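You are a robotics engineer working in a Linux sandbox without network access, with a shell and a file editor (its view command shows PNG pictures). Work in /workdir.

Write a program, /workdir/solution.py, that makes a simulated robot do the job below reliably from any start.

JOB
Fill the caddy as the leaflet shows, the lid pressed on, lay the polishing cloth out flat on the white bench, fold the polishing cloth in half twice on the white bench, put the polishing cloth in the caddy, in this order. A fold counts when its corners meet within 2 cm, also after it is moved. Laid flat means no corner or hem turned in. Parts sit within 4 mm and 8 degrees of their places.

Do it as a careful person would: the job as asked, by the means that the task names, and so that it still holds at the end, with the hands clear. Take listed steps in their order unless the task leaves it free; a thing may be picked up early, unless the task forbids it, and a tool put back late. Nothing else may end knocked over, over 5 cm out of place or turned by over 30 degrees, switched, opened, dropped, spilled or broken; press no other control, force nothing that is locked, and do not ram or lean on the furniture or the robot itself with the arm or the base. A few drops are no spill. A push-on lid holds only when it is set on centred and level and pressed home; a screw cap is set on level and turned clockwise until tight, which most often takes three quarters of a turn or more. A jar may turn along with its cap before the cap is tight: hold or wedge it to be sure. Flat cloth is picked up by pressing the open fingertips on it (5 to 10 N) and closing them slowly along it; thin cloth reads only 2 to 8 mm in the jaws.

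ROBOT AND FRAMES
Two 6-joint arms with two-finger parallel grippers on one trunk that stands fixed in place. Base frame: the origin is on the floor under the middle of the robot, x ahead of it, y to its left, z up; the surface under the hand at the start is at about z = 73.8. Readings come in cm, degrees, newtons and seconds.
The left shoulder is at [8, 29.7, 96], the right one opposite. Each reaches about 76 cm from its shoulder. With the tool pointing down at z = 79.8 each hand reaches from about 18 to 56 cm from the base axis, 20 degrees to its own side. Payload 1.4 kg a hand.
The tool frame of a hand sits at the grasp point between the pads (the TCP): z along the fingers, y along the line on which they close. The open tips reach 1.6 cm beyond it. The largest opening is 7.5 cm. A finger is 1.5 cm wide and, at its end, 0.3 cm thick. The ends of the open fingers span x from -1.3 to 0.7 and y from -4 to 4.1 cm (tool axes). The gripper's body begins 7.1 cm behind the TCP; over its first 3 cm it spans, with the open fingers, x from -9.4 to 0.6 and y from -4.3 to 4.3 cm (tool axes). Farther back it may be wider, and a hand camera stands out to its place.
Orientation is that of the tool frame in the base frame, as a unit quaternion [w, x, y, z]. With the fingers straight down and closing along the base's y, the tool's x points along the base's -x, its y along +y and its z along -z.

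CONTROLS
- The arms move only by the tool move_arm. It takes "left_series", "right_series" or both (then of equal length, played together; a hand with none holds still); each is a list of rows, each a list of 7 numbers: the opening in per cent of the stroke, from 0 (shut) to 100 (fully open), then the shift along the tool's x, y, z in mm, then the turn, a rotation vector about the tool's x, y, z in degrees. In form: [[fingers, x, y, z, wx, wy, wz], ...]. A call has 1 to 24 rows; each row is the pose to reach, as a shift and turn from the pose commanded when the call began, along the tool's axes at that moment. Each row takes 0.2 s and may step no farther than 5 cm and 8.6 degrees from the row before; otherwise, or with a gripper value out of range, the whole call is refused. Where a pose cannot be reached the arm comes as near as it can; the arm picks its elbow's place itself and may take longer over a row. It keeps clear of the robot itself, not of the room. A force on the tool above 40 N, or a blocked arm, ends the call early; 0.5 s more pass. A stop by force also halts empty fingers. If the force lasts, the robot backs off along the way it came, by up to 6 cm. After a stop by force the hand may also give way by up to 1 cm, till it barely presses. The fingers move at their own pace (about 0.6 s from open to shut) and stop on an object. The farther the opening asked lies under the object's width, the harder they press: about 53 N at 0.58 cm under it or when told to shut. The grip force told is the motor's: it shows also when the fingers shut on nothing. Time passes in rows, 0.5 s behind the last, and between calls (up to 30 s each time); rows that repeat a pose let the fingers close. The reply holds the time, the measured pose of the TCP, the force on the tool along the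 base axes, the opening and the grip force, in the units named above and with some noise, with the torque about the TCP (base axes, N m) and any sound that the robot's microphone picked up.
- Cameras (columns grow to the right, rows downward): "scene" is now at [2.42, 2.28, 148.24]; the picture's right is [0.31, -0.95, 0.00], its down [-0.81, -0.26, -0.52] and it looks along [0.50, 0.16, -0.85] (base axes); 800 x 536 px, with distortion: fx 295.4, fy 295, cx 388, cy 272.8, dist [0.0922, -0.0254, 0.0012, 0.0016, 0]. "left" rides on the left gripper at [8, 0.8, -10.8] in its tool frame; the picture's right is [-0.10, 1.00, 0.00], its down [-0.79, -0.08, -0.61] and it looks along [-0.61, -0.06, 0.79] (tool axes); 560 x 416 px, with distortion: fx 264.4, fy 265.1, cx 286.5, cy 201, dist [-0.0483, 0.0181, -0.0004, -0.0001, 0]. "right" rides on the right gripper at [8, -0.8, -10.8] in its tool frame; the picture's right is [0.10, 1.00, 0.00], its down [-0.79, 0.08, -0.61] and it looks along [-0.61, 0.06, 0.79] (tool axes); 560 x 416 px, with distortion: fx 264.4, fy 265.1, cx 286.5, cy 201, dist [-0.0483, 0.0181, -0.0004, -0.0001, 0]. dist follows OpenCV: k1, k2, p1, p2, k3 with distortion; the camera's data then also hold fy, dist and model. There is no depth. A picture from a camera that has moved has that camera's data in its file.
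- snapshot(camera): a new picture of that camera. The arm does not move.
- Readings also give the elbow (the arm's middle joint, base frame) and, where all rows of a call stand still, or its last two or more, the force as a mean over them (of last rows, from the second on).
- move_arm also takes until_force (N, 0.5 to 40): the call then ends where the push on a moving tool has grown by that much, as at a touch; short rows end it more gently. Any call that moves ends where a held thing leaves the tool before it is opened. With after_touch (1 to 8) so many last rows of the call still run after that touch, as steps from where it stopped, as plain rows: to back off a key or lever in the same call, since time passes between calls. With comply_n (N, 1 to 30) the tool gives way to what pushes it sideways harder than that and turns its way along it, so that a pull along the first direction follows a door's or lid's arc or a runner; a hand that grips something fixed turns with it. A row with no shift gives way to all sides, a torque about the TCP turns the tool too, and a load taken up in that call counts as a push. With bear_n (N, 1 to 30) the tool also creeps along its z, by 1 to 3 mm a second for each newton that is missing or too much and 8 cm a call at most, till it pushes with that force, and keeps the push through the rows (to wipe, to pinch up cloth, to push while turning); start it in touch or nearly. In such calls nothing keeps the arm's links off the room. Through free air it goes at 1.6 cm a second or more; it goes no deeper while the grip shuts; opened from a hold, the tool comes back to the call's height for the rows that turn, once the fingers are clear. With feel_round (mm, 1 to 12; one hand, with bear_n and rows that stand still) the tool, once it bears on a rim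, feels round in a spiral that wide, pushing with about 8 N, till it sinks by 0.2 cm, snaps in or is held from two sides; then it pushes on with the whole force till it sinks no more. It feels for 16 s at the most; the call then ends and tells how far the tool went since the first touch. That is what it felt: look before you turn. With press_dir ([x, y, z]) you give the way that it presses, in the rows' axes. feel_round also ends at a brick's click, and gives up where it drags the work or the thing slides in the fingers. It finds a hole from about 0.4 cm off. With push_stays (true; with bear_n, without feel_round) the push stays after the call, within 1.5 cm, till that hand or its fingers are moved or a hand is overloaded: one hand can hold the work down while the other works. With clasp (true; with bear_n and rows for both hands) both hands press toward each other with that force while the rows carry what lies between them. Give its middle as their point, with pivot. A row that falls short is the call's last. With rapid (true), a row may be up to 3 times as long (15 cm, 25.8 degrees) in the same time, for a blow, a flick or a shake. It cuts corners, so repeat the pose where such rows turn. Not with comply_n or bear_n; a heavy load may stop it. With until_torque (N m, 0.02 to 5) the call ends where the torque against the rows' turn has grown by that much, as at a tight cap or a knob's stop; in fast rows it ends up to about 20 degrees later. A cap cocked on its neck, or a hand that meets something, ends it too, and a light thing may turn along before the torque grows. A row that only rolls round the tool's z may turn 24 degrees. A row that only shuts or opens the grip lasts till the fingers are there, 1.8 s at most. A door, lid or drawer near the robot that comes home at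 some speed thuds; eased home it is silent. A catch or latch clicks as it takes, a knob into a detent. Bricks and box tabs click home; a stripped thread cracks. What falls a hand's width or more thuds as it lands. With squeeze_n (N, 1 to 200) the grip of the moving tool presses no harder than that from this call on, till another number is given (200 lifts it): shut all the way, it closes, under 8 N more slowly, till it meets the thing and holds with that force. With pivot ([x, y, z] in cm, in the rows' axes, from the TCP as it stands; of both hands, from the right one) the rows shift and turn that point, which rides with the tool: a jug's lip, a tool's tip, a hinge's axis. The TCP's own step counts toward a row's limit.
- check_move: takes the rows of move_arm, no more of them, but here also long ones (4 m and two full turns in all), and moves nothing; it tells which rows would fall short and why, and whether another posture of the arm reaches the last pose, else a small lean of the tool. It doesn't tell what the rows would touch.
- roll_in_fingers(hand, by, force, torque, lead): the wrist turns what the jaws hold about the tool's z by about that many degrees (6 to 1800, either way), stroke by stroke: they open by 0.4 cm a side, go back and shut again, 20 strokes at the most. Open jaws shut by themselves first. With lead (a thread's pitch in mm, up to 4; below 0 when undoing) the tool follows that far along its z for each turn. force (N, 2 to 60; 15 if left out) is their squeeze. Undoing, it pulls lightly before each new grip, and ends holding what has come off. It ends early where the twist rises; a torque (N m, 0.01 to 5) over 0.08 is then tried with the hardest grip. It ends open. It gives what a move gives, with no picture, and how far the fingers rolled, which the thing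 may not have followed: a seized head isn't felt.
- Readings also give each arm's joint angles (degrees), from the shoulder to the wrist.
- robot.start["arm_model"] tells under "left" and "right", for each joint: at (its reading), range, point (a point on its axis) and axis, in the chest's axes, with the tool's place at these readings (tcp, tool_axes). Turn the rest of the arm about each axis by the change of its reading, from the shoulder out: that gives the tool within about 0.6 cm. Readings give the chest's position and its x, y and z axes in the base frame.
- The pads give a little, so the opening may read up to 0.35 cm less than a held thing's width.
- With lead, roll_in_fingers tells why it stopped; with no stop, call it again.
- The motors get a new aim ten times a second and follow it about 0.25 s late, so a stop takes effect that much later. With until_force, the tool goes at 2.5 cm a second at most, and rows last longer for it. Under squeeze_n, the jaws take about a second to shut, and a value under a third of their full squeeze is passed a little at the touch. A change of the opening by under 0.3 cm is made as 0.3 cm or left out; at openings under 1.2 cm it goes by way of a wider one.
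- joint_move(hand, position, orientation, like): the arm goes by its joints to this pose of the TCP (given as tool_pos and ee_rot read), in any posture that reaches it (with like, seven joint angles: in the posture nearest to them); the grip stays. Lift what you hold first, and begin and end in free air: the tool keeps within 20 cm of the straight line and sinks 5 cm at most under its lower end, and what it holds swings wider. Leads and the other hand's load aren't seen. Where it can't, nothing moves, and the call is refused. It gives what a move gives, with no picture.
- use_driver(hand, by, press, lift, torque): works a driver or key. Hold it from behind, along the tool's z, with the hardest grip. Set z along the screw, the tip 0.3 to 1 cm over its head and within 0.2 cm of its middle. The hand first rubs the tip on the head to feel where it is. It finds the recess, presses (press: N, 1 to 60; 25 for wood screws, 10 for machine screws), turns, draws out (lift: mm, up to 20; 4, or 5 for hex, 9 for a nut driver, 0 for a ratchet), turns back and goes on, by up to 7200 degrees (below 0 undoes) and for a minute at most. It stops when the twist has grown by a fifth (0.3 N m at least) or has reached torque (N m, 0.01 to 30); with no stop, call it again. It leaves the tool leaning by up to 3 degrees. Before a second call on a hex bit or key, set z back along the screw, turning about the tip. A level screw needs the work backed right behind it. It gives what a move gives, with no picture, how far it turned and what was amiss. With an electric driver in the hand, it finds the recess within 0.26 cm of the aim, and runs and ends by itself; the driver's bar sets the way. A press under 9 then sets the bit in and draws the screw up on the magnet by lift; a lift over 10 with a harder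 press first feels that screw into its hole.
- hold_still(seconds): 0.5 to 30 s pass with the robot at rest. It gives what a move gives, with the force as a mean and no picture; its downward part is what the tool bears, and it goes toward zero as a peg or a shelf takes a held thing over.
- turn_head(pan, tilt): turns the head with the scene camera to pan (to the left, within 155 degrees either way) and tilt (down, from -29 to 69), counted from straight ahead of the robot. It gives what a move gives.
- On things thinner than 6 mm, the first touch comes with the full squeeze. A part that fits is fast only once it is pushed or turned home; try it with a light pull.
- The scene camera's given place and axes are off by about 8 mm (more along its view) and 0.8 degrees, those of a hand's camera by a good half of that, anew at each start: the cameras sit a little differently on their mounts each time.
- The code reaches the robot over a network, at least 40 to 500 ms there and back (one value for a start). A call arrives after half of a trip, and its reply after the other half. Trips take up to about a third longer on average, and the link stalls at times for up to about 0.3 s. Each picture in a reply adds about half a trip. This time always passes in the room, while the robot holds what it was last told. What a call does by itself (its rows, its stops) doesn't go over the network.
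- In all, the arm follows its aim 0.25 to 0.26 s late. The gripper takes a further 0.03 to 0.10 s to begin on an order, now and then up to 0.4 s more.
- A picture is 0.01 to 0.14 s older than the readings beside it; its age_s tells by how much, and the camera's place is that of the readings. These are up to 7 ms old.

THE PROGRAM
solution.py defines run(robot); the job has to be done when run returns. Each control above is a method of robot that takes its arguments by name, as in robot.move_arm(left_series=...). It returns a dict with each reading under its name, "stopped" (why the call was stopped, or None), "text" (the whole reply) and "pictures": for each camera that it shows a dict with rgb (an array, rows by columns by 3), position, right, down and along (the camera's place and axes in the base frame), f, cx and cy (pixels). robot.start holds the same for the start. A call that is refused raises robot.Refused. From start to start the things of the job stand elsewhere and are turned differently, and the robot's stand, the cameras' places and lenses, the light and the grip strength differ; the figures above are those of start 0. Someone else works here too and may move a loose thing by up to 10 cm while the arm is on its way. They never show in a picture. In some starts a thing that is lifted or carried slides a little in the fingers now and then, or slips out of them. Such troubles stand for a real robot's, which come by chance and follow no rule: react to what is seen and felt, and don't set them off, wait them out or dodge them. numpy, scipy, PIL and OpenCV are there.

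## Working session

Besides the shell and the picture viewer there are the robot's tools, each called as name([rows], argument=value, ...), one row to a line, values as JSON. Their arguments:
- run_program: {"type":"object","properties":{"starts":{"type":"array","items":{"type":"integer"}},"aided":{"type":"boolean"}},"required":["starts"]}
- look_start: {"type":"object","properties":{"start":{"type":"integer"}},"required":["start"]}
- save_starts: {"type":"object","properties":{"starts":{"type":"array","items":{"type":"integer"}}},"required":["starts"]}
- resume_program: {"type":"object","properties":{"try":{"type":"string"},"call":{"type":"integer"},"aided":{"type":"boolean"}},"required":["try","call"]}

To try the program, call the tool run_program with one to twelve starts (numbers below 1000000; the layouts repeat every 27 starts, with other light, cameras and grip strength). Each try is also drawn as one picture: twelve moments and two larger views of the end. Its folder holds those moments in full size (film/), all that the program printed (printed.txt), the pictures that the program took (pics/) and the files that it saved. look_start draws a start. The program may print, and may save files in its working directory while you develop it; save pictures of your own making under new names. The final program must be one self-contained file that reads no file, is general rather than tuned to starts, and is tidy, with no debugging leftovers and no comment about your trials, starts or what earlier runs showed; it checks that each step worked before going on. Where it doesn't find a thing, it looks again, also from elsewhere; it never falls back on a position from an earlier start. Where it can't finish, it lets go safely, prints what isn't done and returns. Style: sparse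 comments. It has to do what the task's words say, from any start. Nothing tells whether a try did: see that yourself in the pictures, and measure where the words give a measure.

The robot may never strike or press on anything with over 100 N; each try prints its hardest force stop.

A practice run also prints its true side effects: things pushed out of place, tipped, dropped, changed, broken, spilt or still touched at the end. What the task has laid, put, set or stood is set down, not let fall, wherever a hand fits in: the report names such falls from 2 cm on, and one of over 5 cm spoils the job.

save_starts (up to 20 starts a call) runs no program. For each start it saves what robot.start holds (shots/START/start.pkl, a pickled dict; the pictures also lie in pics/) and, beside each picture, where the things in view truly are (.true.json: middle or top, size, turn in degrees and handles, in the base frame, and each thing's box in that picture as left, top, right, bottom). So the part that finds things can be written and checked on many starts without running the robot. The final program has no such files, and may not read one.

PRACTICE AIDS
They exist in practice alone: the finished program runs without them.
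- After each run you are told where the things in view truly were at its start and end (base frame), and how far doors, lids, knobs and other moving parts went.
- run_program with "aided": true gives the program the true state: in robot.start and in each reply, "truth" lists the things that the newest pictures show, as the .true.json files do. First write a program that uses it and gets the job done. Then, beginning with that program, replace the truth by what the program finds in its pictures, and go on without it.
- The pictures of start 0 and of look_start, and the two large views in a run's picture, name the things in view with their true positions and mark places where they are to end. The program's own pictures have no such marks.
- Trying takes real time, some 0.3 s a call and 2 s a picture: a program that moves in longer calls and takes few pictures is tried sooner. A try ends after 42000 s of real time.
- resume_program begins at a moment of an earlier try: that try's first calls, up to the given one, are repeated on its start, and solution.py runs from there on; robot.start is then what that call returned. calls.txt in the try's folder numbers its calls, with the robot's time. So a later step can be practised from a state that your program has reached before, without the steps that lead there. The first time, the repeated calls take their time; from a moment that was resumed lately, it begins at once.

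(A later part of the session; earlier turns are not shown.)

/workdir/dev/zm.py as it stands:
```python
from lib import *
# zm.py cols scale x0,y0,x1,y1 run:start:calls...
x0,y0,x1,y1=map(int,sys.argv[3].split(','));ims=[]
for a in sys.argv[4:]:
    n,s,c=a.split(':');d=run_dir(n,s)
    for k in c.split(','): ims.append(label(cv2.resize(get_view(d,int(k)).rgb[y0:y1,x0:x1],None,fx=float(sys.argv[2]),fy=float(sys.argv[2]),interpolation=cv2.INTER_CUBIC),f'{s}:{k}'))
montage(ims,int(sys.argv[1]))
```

```bash
cd /workdir/dev; ./ll | grep -v '!'; python zm.py 7 0.8 130,0,440,260 89:62:4-80
```

```text
3 701s CLOTH 2 area 0.26 flaw 0.61 [ 0.8  0.3  0.2 -0.1] 0.90 0.10 open 0.26 [0.9 1.9 0.1 0.6] MEET [1.3 1.4] all 1.9 xy 1.7
10 713s T 7.40 2.24 tip [6.9 0.8 2.1] [-0.1 14.6 0.9] [0.6 15.0 1.9] [0.1 15.0 0.1] [1.1 15.9 0.6] MEET [1.3 1.4] all 1.9 xy 1.8
15 719s T 2.50 1.96 tip [2.0 0.8 1.8] [-0.1 14.7 0.8] [0.6 15.1 1.9] [0.1 15.0 0.1] [1.1 15.9 0.5] MEET [1.4 1.4] all 1.9 xy 1.7
20 724s T 12.30 1.96 tip [11.7 0.3 2.1] [-0.1 14.7 0.8] [0.6 15.1 1.9] [-0.0 15.0 0.1] [1.1 15.9 0.5] MEET [1.4 1.5] all 1.9 xy 1.7
22 730s CLOTH 2 area 0.26 flaw 0.56 [ 0.4  0.3  0.2 -0. ] 0.80 0.10 open 0.27 [0.8 1.9 0.1 0.5] MEET [1.4 1.5] all 1.9 xy 1.7
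22 730s   lay 0.81 r [22 40]>[21 88] roll 50>20 tilt 24 bank 40 lean 0
24 738s   corner [0.5 0.2] seen-true [  0.9 -14.1  -0.7]
37 755s   pinch r 1.8/6 0.34 [91. 24. 15.] 0.6
41 758s   DOWN r z 6.4 0.34 0[-9.6  7.1  0.6] 1[-9.1  7.1  1.1] 2[-8.2  9.3  0.1] 3[-7.1 10.1  0.9] MEET [0.7 1.6] all 3.9 xy 3.9
46 765s   DOWN r z 22.9 0.32 0[-7.3  2.5 11.1] 1[-6.4  3.6 11.3] MEET [1.5 2.7] all 5.2 xy 4.4
49 774s   DOWN r z 2.8 0.32 0[-8.9 11.4  1.1] 1[-8.1 11.4  1.6] 2[-7.6 13.9  0.7] 3[-6.5 14.3  1.5] MEET [0.9 1.4] all 3.8 xy 3.8
52 778s   DOWN r z 9.5 4.02 0[-9.  13.4  1.2] 1[-8.2 13.6  1.7] 2[-7.7 15.9  0.7] 3[-6.5 16.3  1.5] MEET [1.  1.5] all 3.9 xy 3.9
54 782s END MEET [1.  1.5] all 3.9 xy 3.9Traceback (most recent call last):
  File "/workdir/dev/zm.py", line 6, in <module>
    for k in c.split(','): ims.append(label(cv2.resize(get_view(d,int(k)).rgb[y0:y1,x0:x1],None,fx=float(sys.argv[2]),fy=float(sys.argv[2]),interpolation=cv2.INTER_CUBIC),f'{s}:{k}'))
                                                                  ~~~^^^
ValueError: invalid literal for int() with base 10: '4-80'
```

View /workdir/v/a.png

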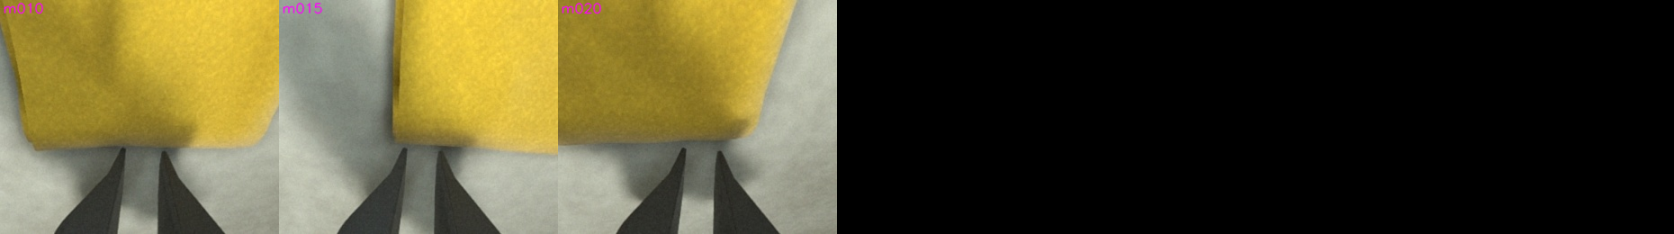

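```bash
cd /workdir/dev && wc -l kin.py view.py shapes.py body.py world.py find.py rig.py parts.py outline.py hands.py cloth.py job.py && cat hands.py
```

```text
   161 kin.py
    64 view.py
   256 shapes.py
   181 body.py
   182 world.py
   175 find.py
   254 rig.py
   482 parts.py
   179 outline.py
   216 hands.py
   530 cloth.py
    26 job.py
  2706 total


# ---------------------------------------------------------------- pinching and carrying cloth

PINCH_TILTS = (0, 12, -12, 24, 35, -24, 46, -35)
LEAST_GAP = 0.07
LAYER = 0.1
MARGIN = 1.1
BANK = 50
UNCURL = 80


def lowest_tip(R):
    """From the TCP to where the shut fingers would touch the bench."""
    tips = FINGER_OUTLINE[2:5] * [1, 0, 1] @ R.T
    weight = np.exp((tips[:, 2].min() - tips[:, 2]) / 0.25)
    return np.r_[(weight @ tips / weight.sum())[:2], tips[:, 2].min()]


def stance_at(point, azimuth, tilt=0.0, bank=0.0):
    return np.r_[point, azimuth, tilt, bank]


def moved(stance, shift):
    return np.r_[stance[:3] + shift, stance[3:]]


def banked(stance, bank):
    return np.r_[stance[:5], bank]


def gone_along(stance, corner, found):
    """The stance, gone along with a corner to where that was found."""
    offset = stance[:3] - corner.point
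    return moved(stance, (found.at(offset @ corner.along, offset @ corner.inward) - stance[:3]) * LEVEL)


def drawn_back(stance):
    """From where the hand's camera has the spot in view."""
    return moved(stance, (UP - toward(stance[3]) * np.tan(np.radians(max(stance[4], 0)))) * 5.5)


def withdrawn(stance, outward):
    return moved(stance, outward * 3.8 + UP * 2.0) * [1, 1, 1, 1, 1, 0.7]


class Pincher(Packer):
    """Works with stances: the fingertips' place, then the tool's azimuth, tilt and bank."""

    def reach(self, hand, stance):
        """Joint readings for a stance, and how far the fingers have to lean outward to get there."""
        ahead = heading(stance[:3] - arm_root(hand))
        axes = rot_z(np.clip(stance[3] - ahead, -118, 118)) @ rot_x(stance[5]) @ tool_axes(0, stance[4])

        def leaning(lean):
            R = rot_z(ahead) @ rot_y(-lean) @ axes
            T = pose(R, stance[:3] - lowest_tip(R))
            q = self.solve(hand, T, False)
            slack = np.minimum(q - JOINT_MIN - [0, 0, 12, 0, 0, 0], JOINT_MAX - q)[1:5].min()
            return q, 0.0 if slack > 2.5 else 0.01 + norm((self.world.tool(hand, q) - T)[:3, 3])

        misses = {}
        for lean in range(0, 100, 8):
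            q, misses[lean] = leaning(lean)
            if not misses[lean]:
                for less in (4, 2, 1) if lean else ():
                    nearer, miss = leaning(lean - less)
                    q, lean = (q, lean) if miss else (nearer, lean - less)
                return q, lean
        lean = min(misses, key=misses.get)
        return leaning(lean)[0], lean if misses[lean] < 0.1 else np.inf

    def tips(self, hand):
        tool = self.tool(hand)
        return tool[:3, 3] + lowest_tip(tool[:3, :3])

    def strain(self, hand, way, pinching):
        """How awkward it is for one arm to pass through these stances, and its joint readings on the way."""
        qs, cost, inward = [], 0.0, np.sign(way[-1, 5]) * left_of(toward(way[-1, 3]))
        for stance in [*way, withdrawn(way[-1], -inward)]:
            q, lean = self.reach(hand, stance)
            low = stance[2] < self.world.level + 2.5
            twisted = max(abs(stance[3] - heading(stance[:3] - arm_root(hand))), abs(q[5]) + 2, 100) - 100
            if np.isinf(lean) or (low and twisted > 17) or (pinching and not qs and lean > 3):
                return np.inf, None
            qs.append(q)
            cost += (lean / (35 if low else 200)) ** 2 + (twisted / (25 if low else 60)) ** 2
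        if way[-1, 5]:
            fingers = fk(hand, qs[-2])[:3, 2]
            cost += 8 * max(0, 1 - np.degrees(np.arctan2(fingers @ inward, -fingers[2])) / BANK) ** 1.5
        room = self.room(hand, qs, 1.5 if way[-1, 5] else 4.0, skip=[OTHER[hand], "cloth"]).min()
        return cost + 6 * max(0, 1 - room) if room > 0.2 else np.inf, qs

    def choose(self, ways, leeway, pinching=True, flip=0.0):
        """Turns each hand within the leeway, and tilts it, so that its way can be gone. Gives (cost, ways)."""
        found = {}
        for hand, way in ways.items():
            way, found[hand] = np.array(way), []
            roll = way[0, 3] - heading(way[0, :3] - arm_root(hand))
            trials = [(2 * (off / leeway) ** 2 + ((tilt - way[0, 4]) / 45) ** 2 + flip * turn / 180, off, turn, tilt, bank)
                      for off in np.linspace(-leeway, leeway, 9 if leeway > 30 else 5) for turn in (0, 180)[:1 + pinching]
                      for tilt in PINCH_TILTS for bank in (BANK, 40, 30, 15)[:4 if way[-1, 5] else 1]]
            for cost, off, turn, tilt, bank in sorted(trials, key=lambda trial: trial[0] - trial[-1] / 10):
                azimuths = way[:, 3] + (wrap(roll + off + turn) - roll if pinching else off)
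                trial = np.c_[way[:, :3], azimuths, [tilt] * len(way), np.clip(way[:, 5], -bank, bank) * (-1 if turn else 1)]
                strain, qs = self.strain(hand, trial, pinching)
                if strain < np.inf:
                    found[hand].append((cost + strain, {hand: trial}, [arm_balls(hand, q) for q in qs]))
                if len(found[hand]) >= 16 * len(ways):
                    break
            if not found[hand]:
                return np.inf, None
        if len(ways) == 1:
            return min(found[hand], key=lambda option: option[0])[:2]
        best = (np.inf, None)
        for a, b in sorted(itertools.product(*found.values()), key=lambda pair: pair[0][0] + pair[1][0]):
            if a[0] + b[0] < best[0]:
                between = min(map(apart, a[2], b[2]))
                cost = a[0] + b[0] + 0.4 * max(0, 4 - between) ** 2
                if between > 1.8 and cost < best[0]:
                    best = (cost, {**a[1], **b[1]})
        return best

    def carry(self, ways, step=2.0, free=False):
        """Takes the hands together through their stances."""
        rows = {hand: [] for hand in ways}
        for goals in zip(*ways.values()):
            changes = np.array([goal - self.stance[hand] for hand, goal in zip(ways, goals)])
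            count = int(max(norm(changes[:, :3]).max() / step, np.abs(changes[:, 3:]).max() / 6)) + 1
            for hand, goal in zip(ways, goals):
                between = np.linspace(self.stance[hand], goal, count + 1)[1:]
                rows[hand] += [(self.reach(hand, stance)[0], self.grip[hand]) for stance in between]
                self.stance[hand] = goal
        for _ in range(3):
            why = self.follow(rows, free)
            if not why or "left the tool" not in why:
                break
            done = np.argmin(sum(norm(np.array([q for q, _ in rows[hand]]) - self.q[hand]) for hand in ways))
            rows = {hand: series[done:] for hand, series in rows.items()}
        return why

    def hover(self, hand, stance, opening):
        self.stance[hand] = drawn_back(stance)
        if self.travel(hand, self.reach(hand, self.stance[hand])[0], opening):
            raise Slip(f"the {hand} hand didn't get to the cloth")

    def touch(self, hand, stance, force):
        """Sets the fingertips down and presses on."""
        self.carry({hand: [moved(stance, UP * 3), moved(stance, UP * 1.4)]}, 1.2, free=True)
        dbg("touch", self, hand, self.tips(hand) - self.stance[hand][:3])
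        if norm((self.tips(hand) - stance[:3]) * LEVEL) > 0.2:
            self.carry({hand: [moved(stance, UP * 1.1)]}, free=True)
        self.carry({hand: [stance]}, 0.5)
        for _ in range(3):
            q = self.reach(hand, stance)[0]
            self.play({hand: [(self.pushing(hand, q, -UP * force), self.grip[hand])] * 2})
            sunk = stance[2] - self.tips(hand)[2]
            if sunk < 0.2:
                break
            stance = moved(stance, -UP * sunk)
        dbg("touch", self, hand, self.tips(hand) - self.stance[hand][:3])

    def bear(self, rows, force, **options):
        """Presses on through each hand's rows of (stance, opening)."""
        return self.play({hand: [(self.pushing(hand, self.reach(hand, stance)[0], -UP * force), gap) for stance, gap in series]
                          for hand, series in rows.items()}, **options)

    def level_jaws(self, stances, force):
        """Rocks the open jaws to feel at which bank both fingertips bear."""
        heights = []
        for rock in (-5, 5):
            self.bear({hand: [(banked(stance, stance[5] + rock), self.grip[hand])] for hand, stance in stances.items()}, force)
            heights.append({hand: self.tips(hand)[2] for hand in stances})
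        dbg("level", self, {hand: 50 * (heights[0][hand] - heights[1][hand]) / self.grip[hand] for hand in stances})
        return {hand: banked(stance, stance[5] + np.clip(50 * (heights[0][hand] - heights[1][hand]) / self.grip[hand], -4, 4))
                for hand, stance in stances.items()}

    def pinch(self, stances, inward, grip):
        """One finger pins the cloth while the other pushes its edge up; then the jaws shut in the air."""
        def closing(stance, gap):
            rise = np.degrees(LAYER * grip.layers * (1 / gap - 1 / opening)) * left_of(toward(stance[3])) @ inward
            return banked(moved(stance, inward * (opening - gap) / 2), stance[5] + rise) if grip.layers else stance

        opening = grip.bite + MARGIN
        for hand, stance in stances.items():
            self.touch(hand, stance, grip.force)
        if grip.layers:
            stances = self.level_jaws(stances, grip.force)
        for gap in np.linspace(opening, grip.half, 5)[1:]:
            for _ in range(3):
                if not self.bear({hand: [(closing(stance, gap), gap)] * 2 for hand, stance in stances.items()}, grip.force, squeeze_n=8):
                    break
        dbg("half", self, stances)
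        stances = {hand: closing(stance, grip.half) for hand, stance in stances.items()}
        self.stance.update(stances)
        self.carry({hand: [moved(stance, (UP + inward * 0.75) * grip.lift)] for hand, stance in stances.items()}, 1.0)
        self.play({hand: [(self.order[hand], 0.0)] * 2 for hand in stances})
        self.carry({hand: [moved(stance, UP * 2 + inward * 1.5)] for hand, stance in stances.items()}, 1.0)
        dbg("pinch", self, stances)

    def uncurl(self, hands, inward):
        """Lets the hanging cloth's weight undo the bend that the pinch has put in its hem."""
        self.carry({hand: [banked(self.stance[hand], UNCURL * np.sign(left_of(toward(self.stance[hand][3])) @ inward)), self.stance[hand]]
                    for hand in hands})

    def has_cloth(self, hand):
        return self.grip[hand] == 0 and self.gap(hand) > LEAST_GAP

    def let_go(self, hands, outward):
        """Opens the jaws wide and draws them off the cloth's edge."""
        self.play({hand: [(self.order[hand], 4.0)] * 2 for hand in hands})
        ends = {hand: withdrawn(self.stance[hand], outward) for hand in hands}
        self.carry({hand: [end, np.r_[moved(end, UP * 5 - outward * 2)[:5], 0]] for hand, end in ends.items()}, 1.0)

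    def make_way(self, hand, way):
        self.park([OTHER[hand]], passing=[self.reach(hand, stance)[0] for stance in way])
```

```bash
cd /workdir/dev && cat cloth.py
```

```text
# ---------------------------------------------------------------- laying out and folding

HANG = {1: 46.0, 2: 37.0}
FOLDED = CLOTH_SIDE / 2
Grip = namedtuple("Grip", "aside bite layers force half lift thick short low width")
TIP = Grip(aside=1.0, bite=2.9, layers=0, force=5, half=1.1, lift=0.6, thick=9, short=1.5, low=1.4, width=None)
SINGLE = Grip(aside=3.0, bite=3.0, layers=1, force=6.5, half=1.5, lift=0.5, thick=0.55, short=1.5, low=1.9, width=None)
DOUBLE = Grip(aside=2.3, bite=3.3, layers=2, force=7, half=1.7, lift=0.7, thick=0.7, short=1.6, low=2.2, width=FOLDED)
FOURFOLD = Grip(aside=7.4, bite=3.3, layers=4, force=8, half=1.6, lift=0.8, thick=1.6, short=1.8, low=2.0, width=FOLDED)
RELAID = 8.0
ARC = ((16, 8, 0), (10.5, 7.7, 0), (5.5, 5, 0.6), (1.8, 1.7, 1), (0, 0, 1))
OVER_RIM = ((24, 20, 0), (22, 15, 0), (12, 10.5, 0.3)) + ARC[2:]


def inward_turn(corners):
    """On which side of two held corners the cloth lay, seen from behind the hands: ahead (0) or behind (180)."""
    return 0 if left_of(corners["left"].along) @ corners["left"].inward > 0 else 180


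class Folder(Pincher):
    def __init__(self, robot):
        super().__init__(robot)
        self.stance, self.released, self.sides, self.stale = {}, [], [], 0
        self.creased = np.zeros(3)

    # Seeing

    def see_cloth(self):
        """The cloth's outline on the bench, from the head."""
        zone = self.bench @ pose(p=[-12, 0, 0.1])
        self.park(watch=plane_grid(zone @ pose(p=[0, 16, 0]), (22, 30), 4).reshape(-1, 3))
        pan, tilt = self.state["head pan, tilt"]
        for turn in (0, 15, -15):
            if turn:
                self.read(self.robot.turn_head(pan=pan + turn, tilt=tilt))
            view = self.look()
            for name in ("caddy", "stand"):
                if name not in self.world.on or self.observe(view, name, 0.6) < 0.35:
                    self.track(view, name)
            bare = ~view.hull(apply(inv(view.T) @ self.world.place("caddy"), SHAPES["caddy"].corners), 2)
            outline = Outline(view, zone, (27, 49), bare)
            if outline.area > 30:
                self.heap, self.site = heap_points(view, self.bench, bare), self.find_site()
                dbg("cloth", self, outline, self.sides)
                return outline
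        raise Trouble("the cloth wasn't found")

    def close_look(self, hand, point):
        view = self.look(hand)
        for name in ("caddy", "stand"):
            if name in self.world.on and self.in_sight(view, name) > 0.7:
                self.observe(view, name, 0.65)
        outline = Outline(view, pose(self.bench[:3, :3], self.grounded(point) + UP * 0.15), (20, 20), ~self.cover(view, "bench"))
        dbg("close", self, view, outline)
        return outline

    def grounded(self, point):
        return np.r_[point[:2], self.world.level]

    def crowding(self, points):
        """How badly cloth at these points would lie."""
        inside = apply(inv(self.bench), points)[:, 0].min() + BENCH_HALF[0]
        return (max(0, 4.5 - self.distance(points + UP, ["cloth"]).min()) / 1.5) ** 2 + max(0, 2.5 - inside) ** 2

    def find_site(self):
        """Where to lay the cloth so that each hand reaches two corners; x is the way from the robot."""
        def cost(T):
            total = self.crowding(apply(T, square)) + (heading(T[:3, 0]) / 70) ** 2
            for hand in HANDS:
                corners = apply(T, np.array([[-1, SIDE[hand], 0], [1, SIDE[hand], 0]]) * 13.5)
                far = norm((corners - arm_root(hand)) * LEVEL)
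                wall = BENCH_HALF[1] - apply(inv(self.bench), corners)[:, 1]
                total += (np.maximum([(far - 50) / 9, (far - 66) / 1.5, (28 - far) / 4, (16 - wall) / 5], 0) ** 2).sum()
            return total

        square = plane_grid(pose(), [CLOTH_SIDE / 2] * 2, CLOTH_SIDE / 10).reshape(-1, 3)
        spots = plane_grid(pose(p=[-13, 19, 0]), (6, 12), 1.5).reshape(-1, 3)
        return min((self.bench @ pose(rot_z(turn), spot) for spot in spots for turn in range(-30, 111, 10)), key=cost)

    # Laying out

    def take(self, stances, find, inward, grip):
        """Pinches the cloth where a close look shows it to be. Gives the stances used."""
        hands, used, deeper = list(stances), {}, 0.0
        for hand in hands:
            self.hover(hand, stances[hand], grip.bite + MARGIN)
        for _ in range(3):
            for hand in hands:
                used[hand] = find(hand, self.close_look(hand, stances[hand][:3]))
                if used[hand] is None:
                    raise Slip("the cloth wasn't where it had been seen")
            self.pinch({hand: moved(used[hand], inward * deeper) for hand in hands}, inward, grip)
            if not all(map(self.has_cloth, hands)):
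                grip = grip._replace(force=grip.force + 2, half=0.7 * grip.half, lift=0.5 * grip.lift)
                deeper += 0.6
            hands = [hand for hand in hands if not self.has_cloth(hand) or self.gap(hand) > grip.thick]
            for hand in hands:
                self.carry({hand: [moved(used[hand], UP * 0.8)]}, 1.0)
                self.jaws(hand, grip.bite + MARGIN)
                self.carry({hand: [drawn_back(used[hand])]})
            for hand in HANDS:
                self.sync(hand)
            if not hands:
                return used
        raise Slip("the cloth wasn't gripped")

    def take_tip(self, hand, stance, tip):
        def find(_, outline):
            point = outline.tip(tip.point, tip.inward)
            if point is not None:
                return moved(stance, (point - tip.point) * LEVEL)
            return stance if outline.share(stance[:3] + BALL)[1] > 0.3 else None

        stance = banked(stance, 4 * left_of(toward(stance[3])) @ tip.inward)
        self.take({hand: stance}, find, tip.inward, TIP)

    def take_hem(self, ways, corners, grip):
        def find(hand, outline):
            found = outline.corner(corners[hand], grip.width)
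            dbg("corner", self, outline, corners[hand], found)
            return found and gone_along(ways[hand][0], corners[hand], found)

        return self.take({hand: way[0] for hand, way in ways.items()}, find, next(iter(corners.values())).inward, grip)

    def tip_stances(self, tips):
        """For pinching tips of the cloth. Two hands close across the line between them."""
        between, stances = np.mean([tip.point for tip in tips.values()], 0), {}
        for hand, tip in tips.items():
            along = unit(between - tip.point) if len(tips) == 2 else tip.inward
            bite = tip.inward * 0.8 + along * 0.9 if tip.square > 0.3 and len(tips) == 2 else tip.inward * 1.7
            stances[hand] = stance_at(self.grounded(tip.point + bite), heading(along))
        return stances

    def hem_stance(self, corner, grip=SINGLE):
        """For pinching across a hem; banked, so that the outer finger gets under it."""
        point = self.grounded(corner.at(grip.aside, (grip.bite - MARGIN) / 2))
        bank = np.degrees(LAYER * grip.layers / (grip.bite + MARGIN))
        return stance_at(point, heading(corner.along), bank=bank * left_of(corner.along) @ corner.inward)

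    def lift_ways(self, starts, middle):
        """Ways from these stances up to over the site, and down again there."""
        between = np.mean([start[:3] for start in starts.values()], 0)
        turn = wrap(heading(self.site[:3, 1]) - heading(starts["left"][:3] - between)) if len(starts) == 2 else 0.0
        stages = ((between, 0, 0), (0.5 * (between + middle), 20, 0.3),
                  (self.site[:3, 3], HANG[len(starts)], 1), (self.site[:3, 3], 1, 1))
        return {hand: [stance_at(self.grounded(at) + UP * height + rot_z(share * turn) @ (start[:3] - between), start[3] + share * turn)
                       for at, height, share in stages] for hand, start in starts.items()}

    def hem_ways(self, outline, corners):
        """For lifting the cloth by a hem, clear of any corner that is turned in."""
        starts = {hand: self.hem_stance(corner, SINGLE._replace(aside=max(SINGLE.aside, 1.4 * outline.lack(corner) + 2.2)))
                  for hand, corner in corners.items()}
        return self.choose(self.lift_ways(starts, outline.points.mean(0)), 24, flip=0.5)

    def best_hold(self, outline, luck):
        """What to lift the cloth by: best of all a straight, smooth hem, else tips."""
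        tips = [tip for tip in outline.vertices() if apply(inv(self.bench), tip.point + tip.inward * 1.9)[0] > 0.5 - BENCH_HALF[0]]
        worth, middle = {}, outline.points.mean(0)
        for tip in tips:
            before = [square for point, square in self.released if norm((point - tip.point) * LEVEL) < 7]
            tip.square = max([tip.square] + [0.6 * square for square in before])
            worth[tip] = min(tip.square, 0.6) - (0.3 + 0.4 * self.stale) * bool(before) + luck()
        holds = [(worth[tip] - 0.6, {hand: tip}) for tip in tips for hand in HANDS]
        for a, b in itertools.permutations(tips, 2):
            span, bulge = norm(a.point - b.point) / CLOTH_SIDE, outline.bulge(a, b)
            hem = min(span, 1) * (0.5 + min(max(a.square, b.square), 0.6)) / (1 + (bulge / 1.5) ** 2)
            if span > 0.4:
                holds.append((worth[a] + worth[b] + (hem if span < 1.07 else -1.0), {"left": a, "right": b}))
        hems = outline.hems() if outline.area > 0.7 * CLOTH_SIDE ** 2 else []
        for a, b in hems:
            lacks = outline.lack(a), outline.lack(b)
            if 0.92 < norm(a.point - b.point) / CLOTH_SIDE < 1.07 and outline.stray(a, b) < 1.0 and max(lacks) < 3.6:
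                value = 4.2 - outline.ruffle(a, b) / min(outline.ruffle(*ends) for ends in hems) - 0.12 * sum(lacks) + luck()
                holds += [(value, dict(zip(HANDS, ends))) for ends in ((a, b), (b, a))]
        best = (-np.inf, None, None)
        for value, hold in sorted(holds, key=lambda entry: -entry[0]):
            if value > best[0]:
                if isinstance(hold.get("left"), Corner):
                    cost, ways = self.hem_ways(outline, hold)
                else:
                    cost, ways = self.choose(self.lift_ways(self.tip_stances(hold), middle), 80, flip=0.5)
                dbg("hold", self, value, cost, hold)
                if value - 0.25 * cost > best[0]:
                    best = (value - 0.25 * cost, hold, ways)
        if best[1] is None:
            raise Trouble("no hand reaches the cloth")
        return best[1:]

    def span(self):
        return norm(self.stance["left"][:3] - self.stance["right"][:3])

    def stretch(self):
        """Moves the hands apart till the cloth holds them back."""
        def spans():
            return self.span(), norm(self.tips("left") - self.tips("right"))

        def widen(by):
            self.carry({hand: [moved(self.stance[hand], self.site[:3, 1] * SIDE[hand] * by / 2)] for hand in HANDS})

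        asked, got = spans()
        while asked - got < 1.7 and got < 41 and all(map(self.has_cloth, HANDS)):
            widen(1.6)
            asked, got = spans()
        dbg("stretch", self, asked, got)
        widen(got + 0.7 - asked)

    def plan_trail(self, turns, runs, half, grip, ending):
        """The best way to lower the hanging cloth while drawing it along, so that it trails out flat.

        Gives the ways, which go on as the ending says, and the corner that will lie behind each hand."""
        hands = [hand for hand in HANDS if self.has_cloth(hand)]
        across, trials = self.site[:3, 1], []
        drop = HANG[len(hands)] - 10
        for turn, aside, run, drag in itertools.product(turns, (0, 3, -3, 6, -6), runs, (12, 8, 4)):
            way = rot_z(turn) @ self.site[:3, 0]
            middle = self.site[:3, 3] + way * run + across * aside
            strip = plane_grid(pose(rot_z(heading(way)), middle), half, 1)
            cost = self.crowding(strip.reshape(-1, 3)) + max(0, 2 - self.distance(strip[0] - way * drag + UP, ["cloth"]).min())
            cost += (aside / 4) ** 2 + (3 * run / np.ptp(runs)) ** 2 - 2 * abs(way @ across) - drag / 2
            trials.append((cost, way, middle - way * half[0], drag))
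        best = (np.inf,)
        for cost, way, hem, drag in sorted(trials, key=lambda trial: trial[0]):
            if cost + 3 < best[0]:
                ways, corners = {}, {}
                for hand in hands:
                    out = across * SIDE[hand] * (len(hands) - 1)
                    corners[hand] = Corner(hem + out * half[1], -out, way)
                    azimuth, tilt = self.stance[hand][3:5]
                    azimuth += wrap(heading(way) + 90 - azimuth, 180)
                    ways[hand] = [stance_at(corners[hand].at(grip.aside, x, drop + z), azimuth, tilt) for x, z in ((-drag, 2), (4, -2.7))]
                    ways[hand] += ending(corners[hand], azimuth)
                strain, ways = self.choose(ways, 24 if grip.layers else 80, pinching=False)
                best = min(best, (cost + strain, ways, corners), key=lambda plan: plan[0])
        if np.isinf(best[0]):
            raise Slip("there is no way to lay the cloth")
        dbg("lay", self, *best[:2])
        return best[1:]

    def settle(self, ways):
        """Goes to the start of the ways and lets the hanging cloth swing out."""
        self.carry({hand: way[:1] for hand, way in ways.items()}, 1.2, free=True)
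        self.read(self.robot.hold_still(seconds=2.5))

    def onto(self, corner, grip, azimuth, course):
        """The way on which a held hem comes down onto a corner, with the fingers pointing ever more toward the cloth."""
        bank = BANK * np.sign(left_of(toward(azimuth)) @ corner.inward * grip.layers)
        return [stance_at(corner.at(grip.aside, grip.short + back, grip.low + z), azimuth, bank=bank * share) for back, z, share in course]

    def lay(self, hands, turns, grip):
        def ending(corner, azimuth):
            return self.onto(Corner(corner.at(0, length), corner.along, -corner.inward), grip, azimuth, ((6, 3.5, 0.7), (0, 0, 1)))

        length = HANG[len(hands)] - 7
        width = self.span() + 2 * grip.aside if len(hands) == 2 else 12.0
        ways, corners = self.plan_trail(turns, range(-6, 9, 3), (length / 2, width / 2), grip, ending)
        self.settle(ways)
        self.carry({hand: way[1:] for hand, way in ways.items()})
        self.creased = corners[hands[0]].inward
        self.let_go(hands, self.creased)
        return {hand: way[-1, :3] for hand, way in ways.items()}

    def spread(self, outline, luck, turn_over):
        """Lifts the cloth by one or two tips and lays it down again, more open than before."""
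        hold, ways = self.best_hold(outline, luck)
        by_hem = isinstance(hold.get("left"), Corner)
        squares = {hand: 0.6 if by_hem else tip.square for hand, tip in hold.items()}
        self.released = [(tip.point, 0.0) for tip in hold.values()]
        if by_hem:
            self.take_hem(ways, hold, SINGLE)
        for hand in [] if by_hem else sorted(hold, key=lambda hand: -squares[hand]):
            self.take_tip(hand, ways[hand][0], hold[hand])
        self.carry({hand: way[1:3] for hand, way in ways.items()})
        if len(hold) == 2:
            self.stretch()
        hands = [hand for hand in hold if self.has_cloth(hand)]
        if not hands:
            raise Slip("the cloth has slipped")
        self.park([hand for hand in hold if hand not in hands])
        if len(hands) == 2 and by_hem:
            ends = self.lay(hands, [inward_turn(hold) + 180 * (not turn_over)], SINGLE)
        else:
            ends = self.lay(hands, range(0, 360, 180 if len(hands) == 2 else 30), TIP)
        self.released = [(ends[hand], squares[hand]) for hand in hands]

    def skim(self, hand, stance, outward):
        """Opens the jaws on the cloth: one finger pins it, while the other skims outward over it."""
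        self.touch(hand, stance, 6)
        self.play({hand: [(self.pushing(hand, self.reach(hand, moved(self.stance[hand], outward * 0.6 * gap))[0], -UP * 6), gap)
                          for gap in np.linspace(self.grip[hand], STROKE, 12)[1:]]})
        self.stance[hand] = moved(stance, outward * 0.6 * STROKE)
        self.carry({hand: [moved(self.stance[hand], UP * 4), drawn_back(stance)]})

    def smooth(self, corner):
        """Looks closely at a corner and strokes it open if need be. Gives whether it lies open."""
        start = stance_at(self.grounded(corner.point + corner.diagonal * 5), heading(corner.diagonal) + 90)
        cost, ways = min((self.choose({hand: [start]}, 28, flip=0.5) for hand in HANDS), key=lambda plan: plan[0])
        dbg("lay", self, cost, ways)
        if not ways:
            return None
        (hand, (start,)), = ways.items()
        start[5] = -3 * np.sign(left_of(toward(start[3])) @ corner.diagonal)
        self.make_way(hand, [start])
        self.hover(hand, start, 0.5)
        for stroked in (False, True):
            outline = self.close_look(hand, corner.point)
            found = outline.corner(corner)
            dbg("corner", self, outline, corner, found); dbg("lack", self, found and float(outline.lack(found)))
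            if not found:
                return None
            if stroked or outline.lack(found) < 0.9:
                return outline.lack(found) < 1.35
            start[:3] = self.grounded(found.point + found.diagonal * np.clip(2 * outline.lack(found) + 1.5, 4.5, STROKE))
            self.skim(hand, start, np.sign(start[5]) * left_of(toward(start[3])))
            self.jaws(hand, 0.5)

    def corners_open(self, outline):
        seen = [(self.smooth(corner), outline.lack(corner) < 1.2) for corner, _ in outline.hems()]
        return all(afar if close is None else close for close, afar in seen)

    # Folding

    def fold_ways(self, ends, mates, grip):
        """For both hands to turn a hem over onto its mates, or without those to lift it. Gives (cost, ways, corners, mates)."""
        corners = dict(zip(HANDS, sorted(ends, key=lambda end: -end.point @ self.site[:3, 1])))
        starts = {hand: self.hem_stance(corner, grip) for hand, corner in corners.items()}
        ways = self.lift_ways(starts, ends[0].at(norm(ends[0].point - ends[1].point) / 2, FOLDED))
        mates = mates and {hand: min(mates, key=lambda mate: norm(mate.point - corners[hand].point)) for hand in HANDS}
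        for hand, start in starts.items():
            onward = self.onto(mates[hand], grip, start[3], ARC) if mates else ways[hand][1:]
            ways[hand] = [start, moved(start, ends[0].inward * 8 + UP * 8)] + onward
        cost, ways = self.choose(ways, 16, flip=0.5)
        return cost + RELAID * (not mates), ways, corners, mates

    def plan_fold(self, hems, sides):
        best = (np.inf,)
        for ends, mates in zip(hems, hems[2:] + hems[:2]):
            if abs(ends[0].inward @ sides[0]) < 0.7 if sides else abs(ends[0].inward @ self.site[:3, 0]) > 0.55:
                for onto in (mates, None):
                    if onto or (best[0] > RELAID and ends[0].inward @ self.site[:3, 0] > 0):
                        best = min(best, self.fold_ways(ends, onto, DOUBLE if sides else SINGLE), key=lambda plan: plan[0])
        return best

    def slide_ways(self, start, goal):
        """For the fingertips to drag the doubled cloth from one pose to another, each pulling its half."""
        poses, best = [blend(start, goal, k) for k in np.linspace(0, 1, 7)], (np.inf, None)
        for sense in (1, -1):
            ways = {}
            for hand in HANDS:
                spot = np.array([9.0 * sense * SIDE[hand], 0, 0])
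                spot[1] = np.clip((apply(goal, spot) - apply(start, spot)) @ poses[3][:3, 1] / 3, -3.5, 3.5)
                ahead = heading(apply(poses[3], spot) - arm_root(hand)) - heading(poses[3][:3, 0])
                ways[hand] = [stance_at(apply(T, spot), wrap(ahead + heading(T[:3, 0]))) for T in poses]
            if (ways["left"][3] - ways["right"][3])[:3] @ self.site[:3, 1] > -3:
                best = min(best, self.choose(ways, 60, pinching=False), key=lambda plan: plan[0])
        return best

    def plan_slide(self, outline, side):
        """Where to drag the doubled cloth so that both hands can take it by one end. Gives (cost, ways, turn)."""
        half = np.array([FOLDED, FOLDED / 2])
        start = pose(rot_z(heading(outline.hem(side)[0].along)), self.grounded(outline.quad().mean(0)))
        strip, trials = plane_grid(pose(), half, FOLDED / 4).reshape(-1, 3), []
        for turn, run, aside, over in itertools.product((0, 15, -15, 30, -30), range(-8, 9, 2), range(-12, 13, 3), (0, 180)):
            goal = self.site @ pose(rot_z(turn + over), [run, aside, 0])
            if goal[:3, 0] @ start[:3, 0] > -0.3:
                far = max(norm((apply(goal, strip) - arm_root(hand)) * LEVEL).max() for hand in HANDS)
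                passed = np.vstack([apply(blend(start, goal, k), strip) for k in (0.4, 0.7)])
                cost = self.crowding(apply(goal, strip)) + 0.3 * self.crowding(passed) + norm((goal - start)[:3, 3]) / 30
                trials.append((cost + (max(0, far - 62) / 6) ** 2 + (wrap(heading(goal[:3, 0]), 180) / 30) ** 2, cost, goal))
        best = (np.inf,)
        for count, (_, cost, goal) in enumerate(sorted(trials, key=lambda trial: trial[0])[:60]):
            if cost + 4 + count / 3 < best[0]:
                strain, ways = self.slide_ways(start, goal)
                if ways:
                    cost += 0.2 * strain + self.plan_fold(hems_of(apply(goal, rectangle([0, 0, 0], half))), [goal[:3, 1]])[0]
                    best = min(best, (cost, ways, goal[:3, :3] @ start[:3, :3].T), key=lambda plan: plan[0])
        return best

    def slide(self, ways):
        for hand, way in ways.items():
            self.hover(hand, way[0], 0.0)
        for hand, way in ways.items():
            self.touch(hand, way[0], 3)
            way[:, 2] = self.tips(hand)[2] - 0.8
        self.carry(ways, 1.5)
        self.carry({hand: [moved(way[-1], UP * 7)] for hand, way in ways.items()})
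        self.play({hand: [(self.order[hand], 3.0)] for hand in HANDS})

    def take_layers(self, ways, corners, grip):
        """Lifts a hem and sees that no layer stays behind."""
        starts = self.take_hem(ways, corners, grip)
        for hand, way in ways.items():
            corners[hand] = Corner(corners[hand].point + (starts[hand] - way[0])[:3], corners[hand].along, corners[hand].inward)
            way += starts[hand] - way[0]
        self.carry({hand: way[1:2] for hand, way in ways.items()}, 1.5, free=True)
        dbg("down", self, corners)
        for hand, corner in corners.items():
            behind = np.array([corner.at(a, b) for a in range(9) for b in (0.5, 1.5, 2.5)])
            if not self.has_cloth(hand) or (grip.width and self.close_look(hand, corner.point).share(behind)[1] > 0.2):
                self.carry({hand: [moved(start, UP * 1.5)] for hand, start in starts.items()}, 1.5)
                self.let_go(list(ways), -corner.inward)
                raise Slip("a layer of the cloth stayed behind")

    def close_fold(self, ways, mates, grip):
        """Lays the held hem on the corners that it is to meet, as the hands see them."""
        span = self.span()
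        for stage in (slice(1, -3), slice(-3, -2), slice(-2, None)):
            for hand, way in ways.items():
                if stage.start < 0:
                    outline = self.close_look(hand, mates[hand].point)
                    found = outline.corner(mates[hand], grip.width)
                    dbg("corner", self, outline, mates[hand], found)
                    mates[hand] = found or mates[hand]
                    way[:, :3] += (mates[hand].at(grip.aside, grip.short) - way[-1, :3]) * LEVEL
            between = ways["left"][:, :3] - ways["right"][:, :3]
            self.carry({hand: np.c_[way[:, :3] + SIDE[hand] * (unit(between) * span - between) / 2, way[:, 3:]][stage]
                        for hand, way in ways.items()}, 1.2 if stage.start < 0 else 1.5, free=True)
        self.carry({hand: [self.stance[hand]] for hand in HANDS}, free=True)
        dbg("down", self, mates)
        self.let_go(HANDS, -mates["left"].inward)
        dbg("down", self, None)

    def fold(self, ways, corners, mates, grip):
        """Turns a hem over onto its mates. Without those, lifts the cloth, trails half of it out and comes back.

        Gives the side on which the hems meet."""
        def ending(corner, azimuth):
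            return self.onto(corner, grip, azimuth, ((19, 8, 0),) + ARC)

        self.take_layers(ways, corners, grip)
        if not mates:
            self.carry({hand: way[2:4] for hand, way in ways.items()})
            self.uncurl(HANDS, self.site[:3, 0])
            half = (8, self.span() / 2 + grip.aside)
            ways, mates = self.plan_trail([inward_turn(corners)], range(-9, 12, 3), half, grip, ending)
            self.settle(ways)
        self.close_fold(ways, mates, grip)
        return -mates["left"].inward

    def fold_next(self, outline, sides):
        cost, *plan = self.plan_fold(outline.hems(), sides)
        dbg("lay", self, cost, plan and plan[0])
        if sides and cost > 6:
            better, *slide = self.plan_slide(outline, sides[0])
            dbg("lay", self, better, slide and slide[0])
            if better + 4 < cost:
                self.slide(slide[0])
                sides[0] = slide[1] @ sides[0]
                return
        if np.isinf(cost):
            raise Blocked("the cloth lies badly for folding")
        sides.append(self.fold(*plan, DOUBLE if sides else SINGLE))

    def stow(self, outline, sides):
        """Carries the folded cloth by its loose hems and trails it over the rim into the tray."""
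        def path(corner, sense):
            caddy, start = self.world.place("caddy"), self.hem_stance(corner, FOURFOLD)
            turn = wrap(heading(caddy[:3, 0] * sense) - heading(corner.inward))
            along, inward = np.array([corner.along, corner.inward]) @ rot_z(turn).T
            place = Corner(apply(caddy, TRAY_MIDDLE) - (along + inward) * CLOTH_SIDE / 4, along, inward)
            lift = [moved(start, corner.inward * ahead + UP * z) for ahead, z in ((0, 0), (6, 7), (8, 22))]
            return lift + self.onto(place, FOURFOLD, start[3] + turn, OVER_RIM)

        best = (np.inf,)
        corner = outline.hem(-sides[1])[0]
        for hand, sense in itertools.product(HANDS, (1, -1)):
            cost, ways = self.choose({hand: path(corner, sense)}, 16, flip=0.5)
            best = min(best, (cost, ways, hand, corner, sense), key=lambda plan: plan[0])
        if np.isinf(best[0]):
            raise Blocked("the folded cloth can't be brought to the caddy")
        dbg("lay", self, *best[:2])
        _, ways, hand, corner, sense = best
        way = ways[hand]
        self.make_way(hand, way)
        self.take_layers(ways, {hand: corner}, FOURFOLD)
        self.carry({hand: way[2:4]}, 1.5, free=True)
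        view = self.look(hand)
        if not self.see_seat(view, None) and not self.track(view, "caddy"):
            self.track(self.look(), "caddy")
        dbg("down", self, {hand: corner})
        way[:, :3] = np.array(path(corner, sense))[:, :3]
        self.carry({hand: way[3:]}, 1.2, free=True)
        dbg("down", self, None)
        self.let_go([hand], unit((way[-1] - way[-2])[:3] * LEVEL))
        dbg("down", self, None)

    def put_down(self):
        """After a mishap: lowers what the hands hold of the cloth onto the bench."""
        hands = [hand for hand in HANDS if self.has_cloth(hand)]
        if hands:
            self.carry({hand: [np.r_[self.grounded(self.stance[hand]) + UP * 1.5, self.stance[hand][3:]]] for hand in hands})
            self.let_go(hands, np.zeros(3))

    def lay_flat(self, outline, anew):
        """Lifts and lays the cloth till it lies flat with no corner or hem turned in. Gives its outline."""
        area, dice = 0.0, np.random.default_rng(0)
        for lays in range(20):
            square = outline.flaw([]) < 1 + 0.03 * lays and (lays or not anew)
            if square:
                flat = self.corners_open(outline)
                outline = self.see_cloth()
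                if flat:
                    return outline
            self.stale, area = (self.stale + 1) * (abs(outline.area - area) < 40), outline.area
            try:
                self.spread(outline, lambda: dice.normal(0, 0.03 + 0.06 * self.stale), square)
            except Slip as slip:
                dbg("slip", self, slip)
                self.put_down()
            outline = self.see_cloth()
        raise Trouble("the cloth doesn't lie flat")

    def pack_cloth(self):
        """Takes the cloth on, step by step, from whatever state it is seen in."""
        sides, astray = self.sides, False
        for _ in range(20):
            outline = self.see_cloth()
            while sides and (astray or outline.flaw(sides) > 1):
                sides.pop()
            try:
                if len(sides) == 2:
                    return self.stow(outline, sides)
                self.fold_next(outline if sides else self.lay_flat(outline, astray), sides)
                astray = False
            except Slip as slip:
                dbg("slip", self, slip)
                astray = isinstance(slip, Blocked)
                self.put_down()
        raise Trouble("the cloth isn't folded")
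```

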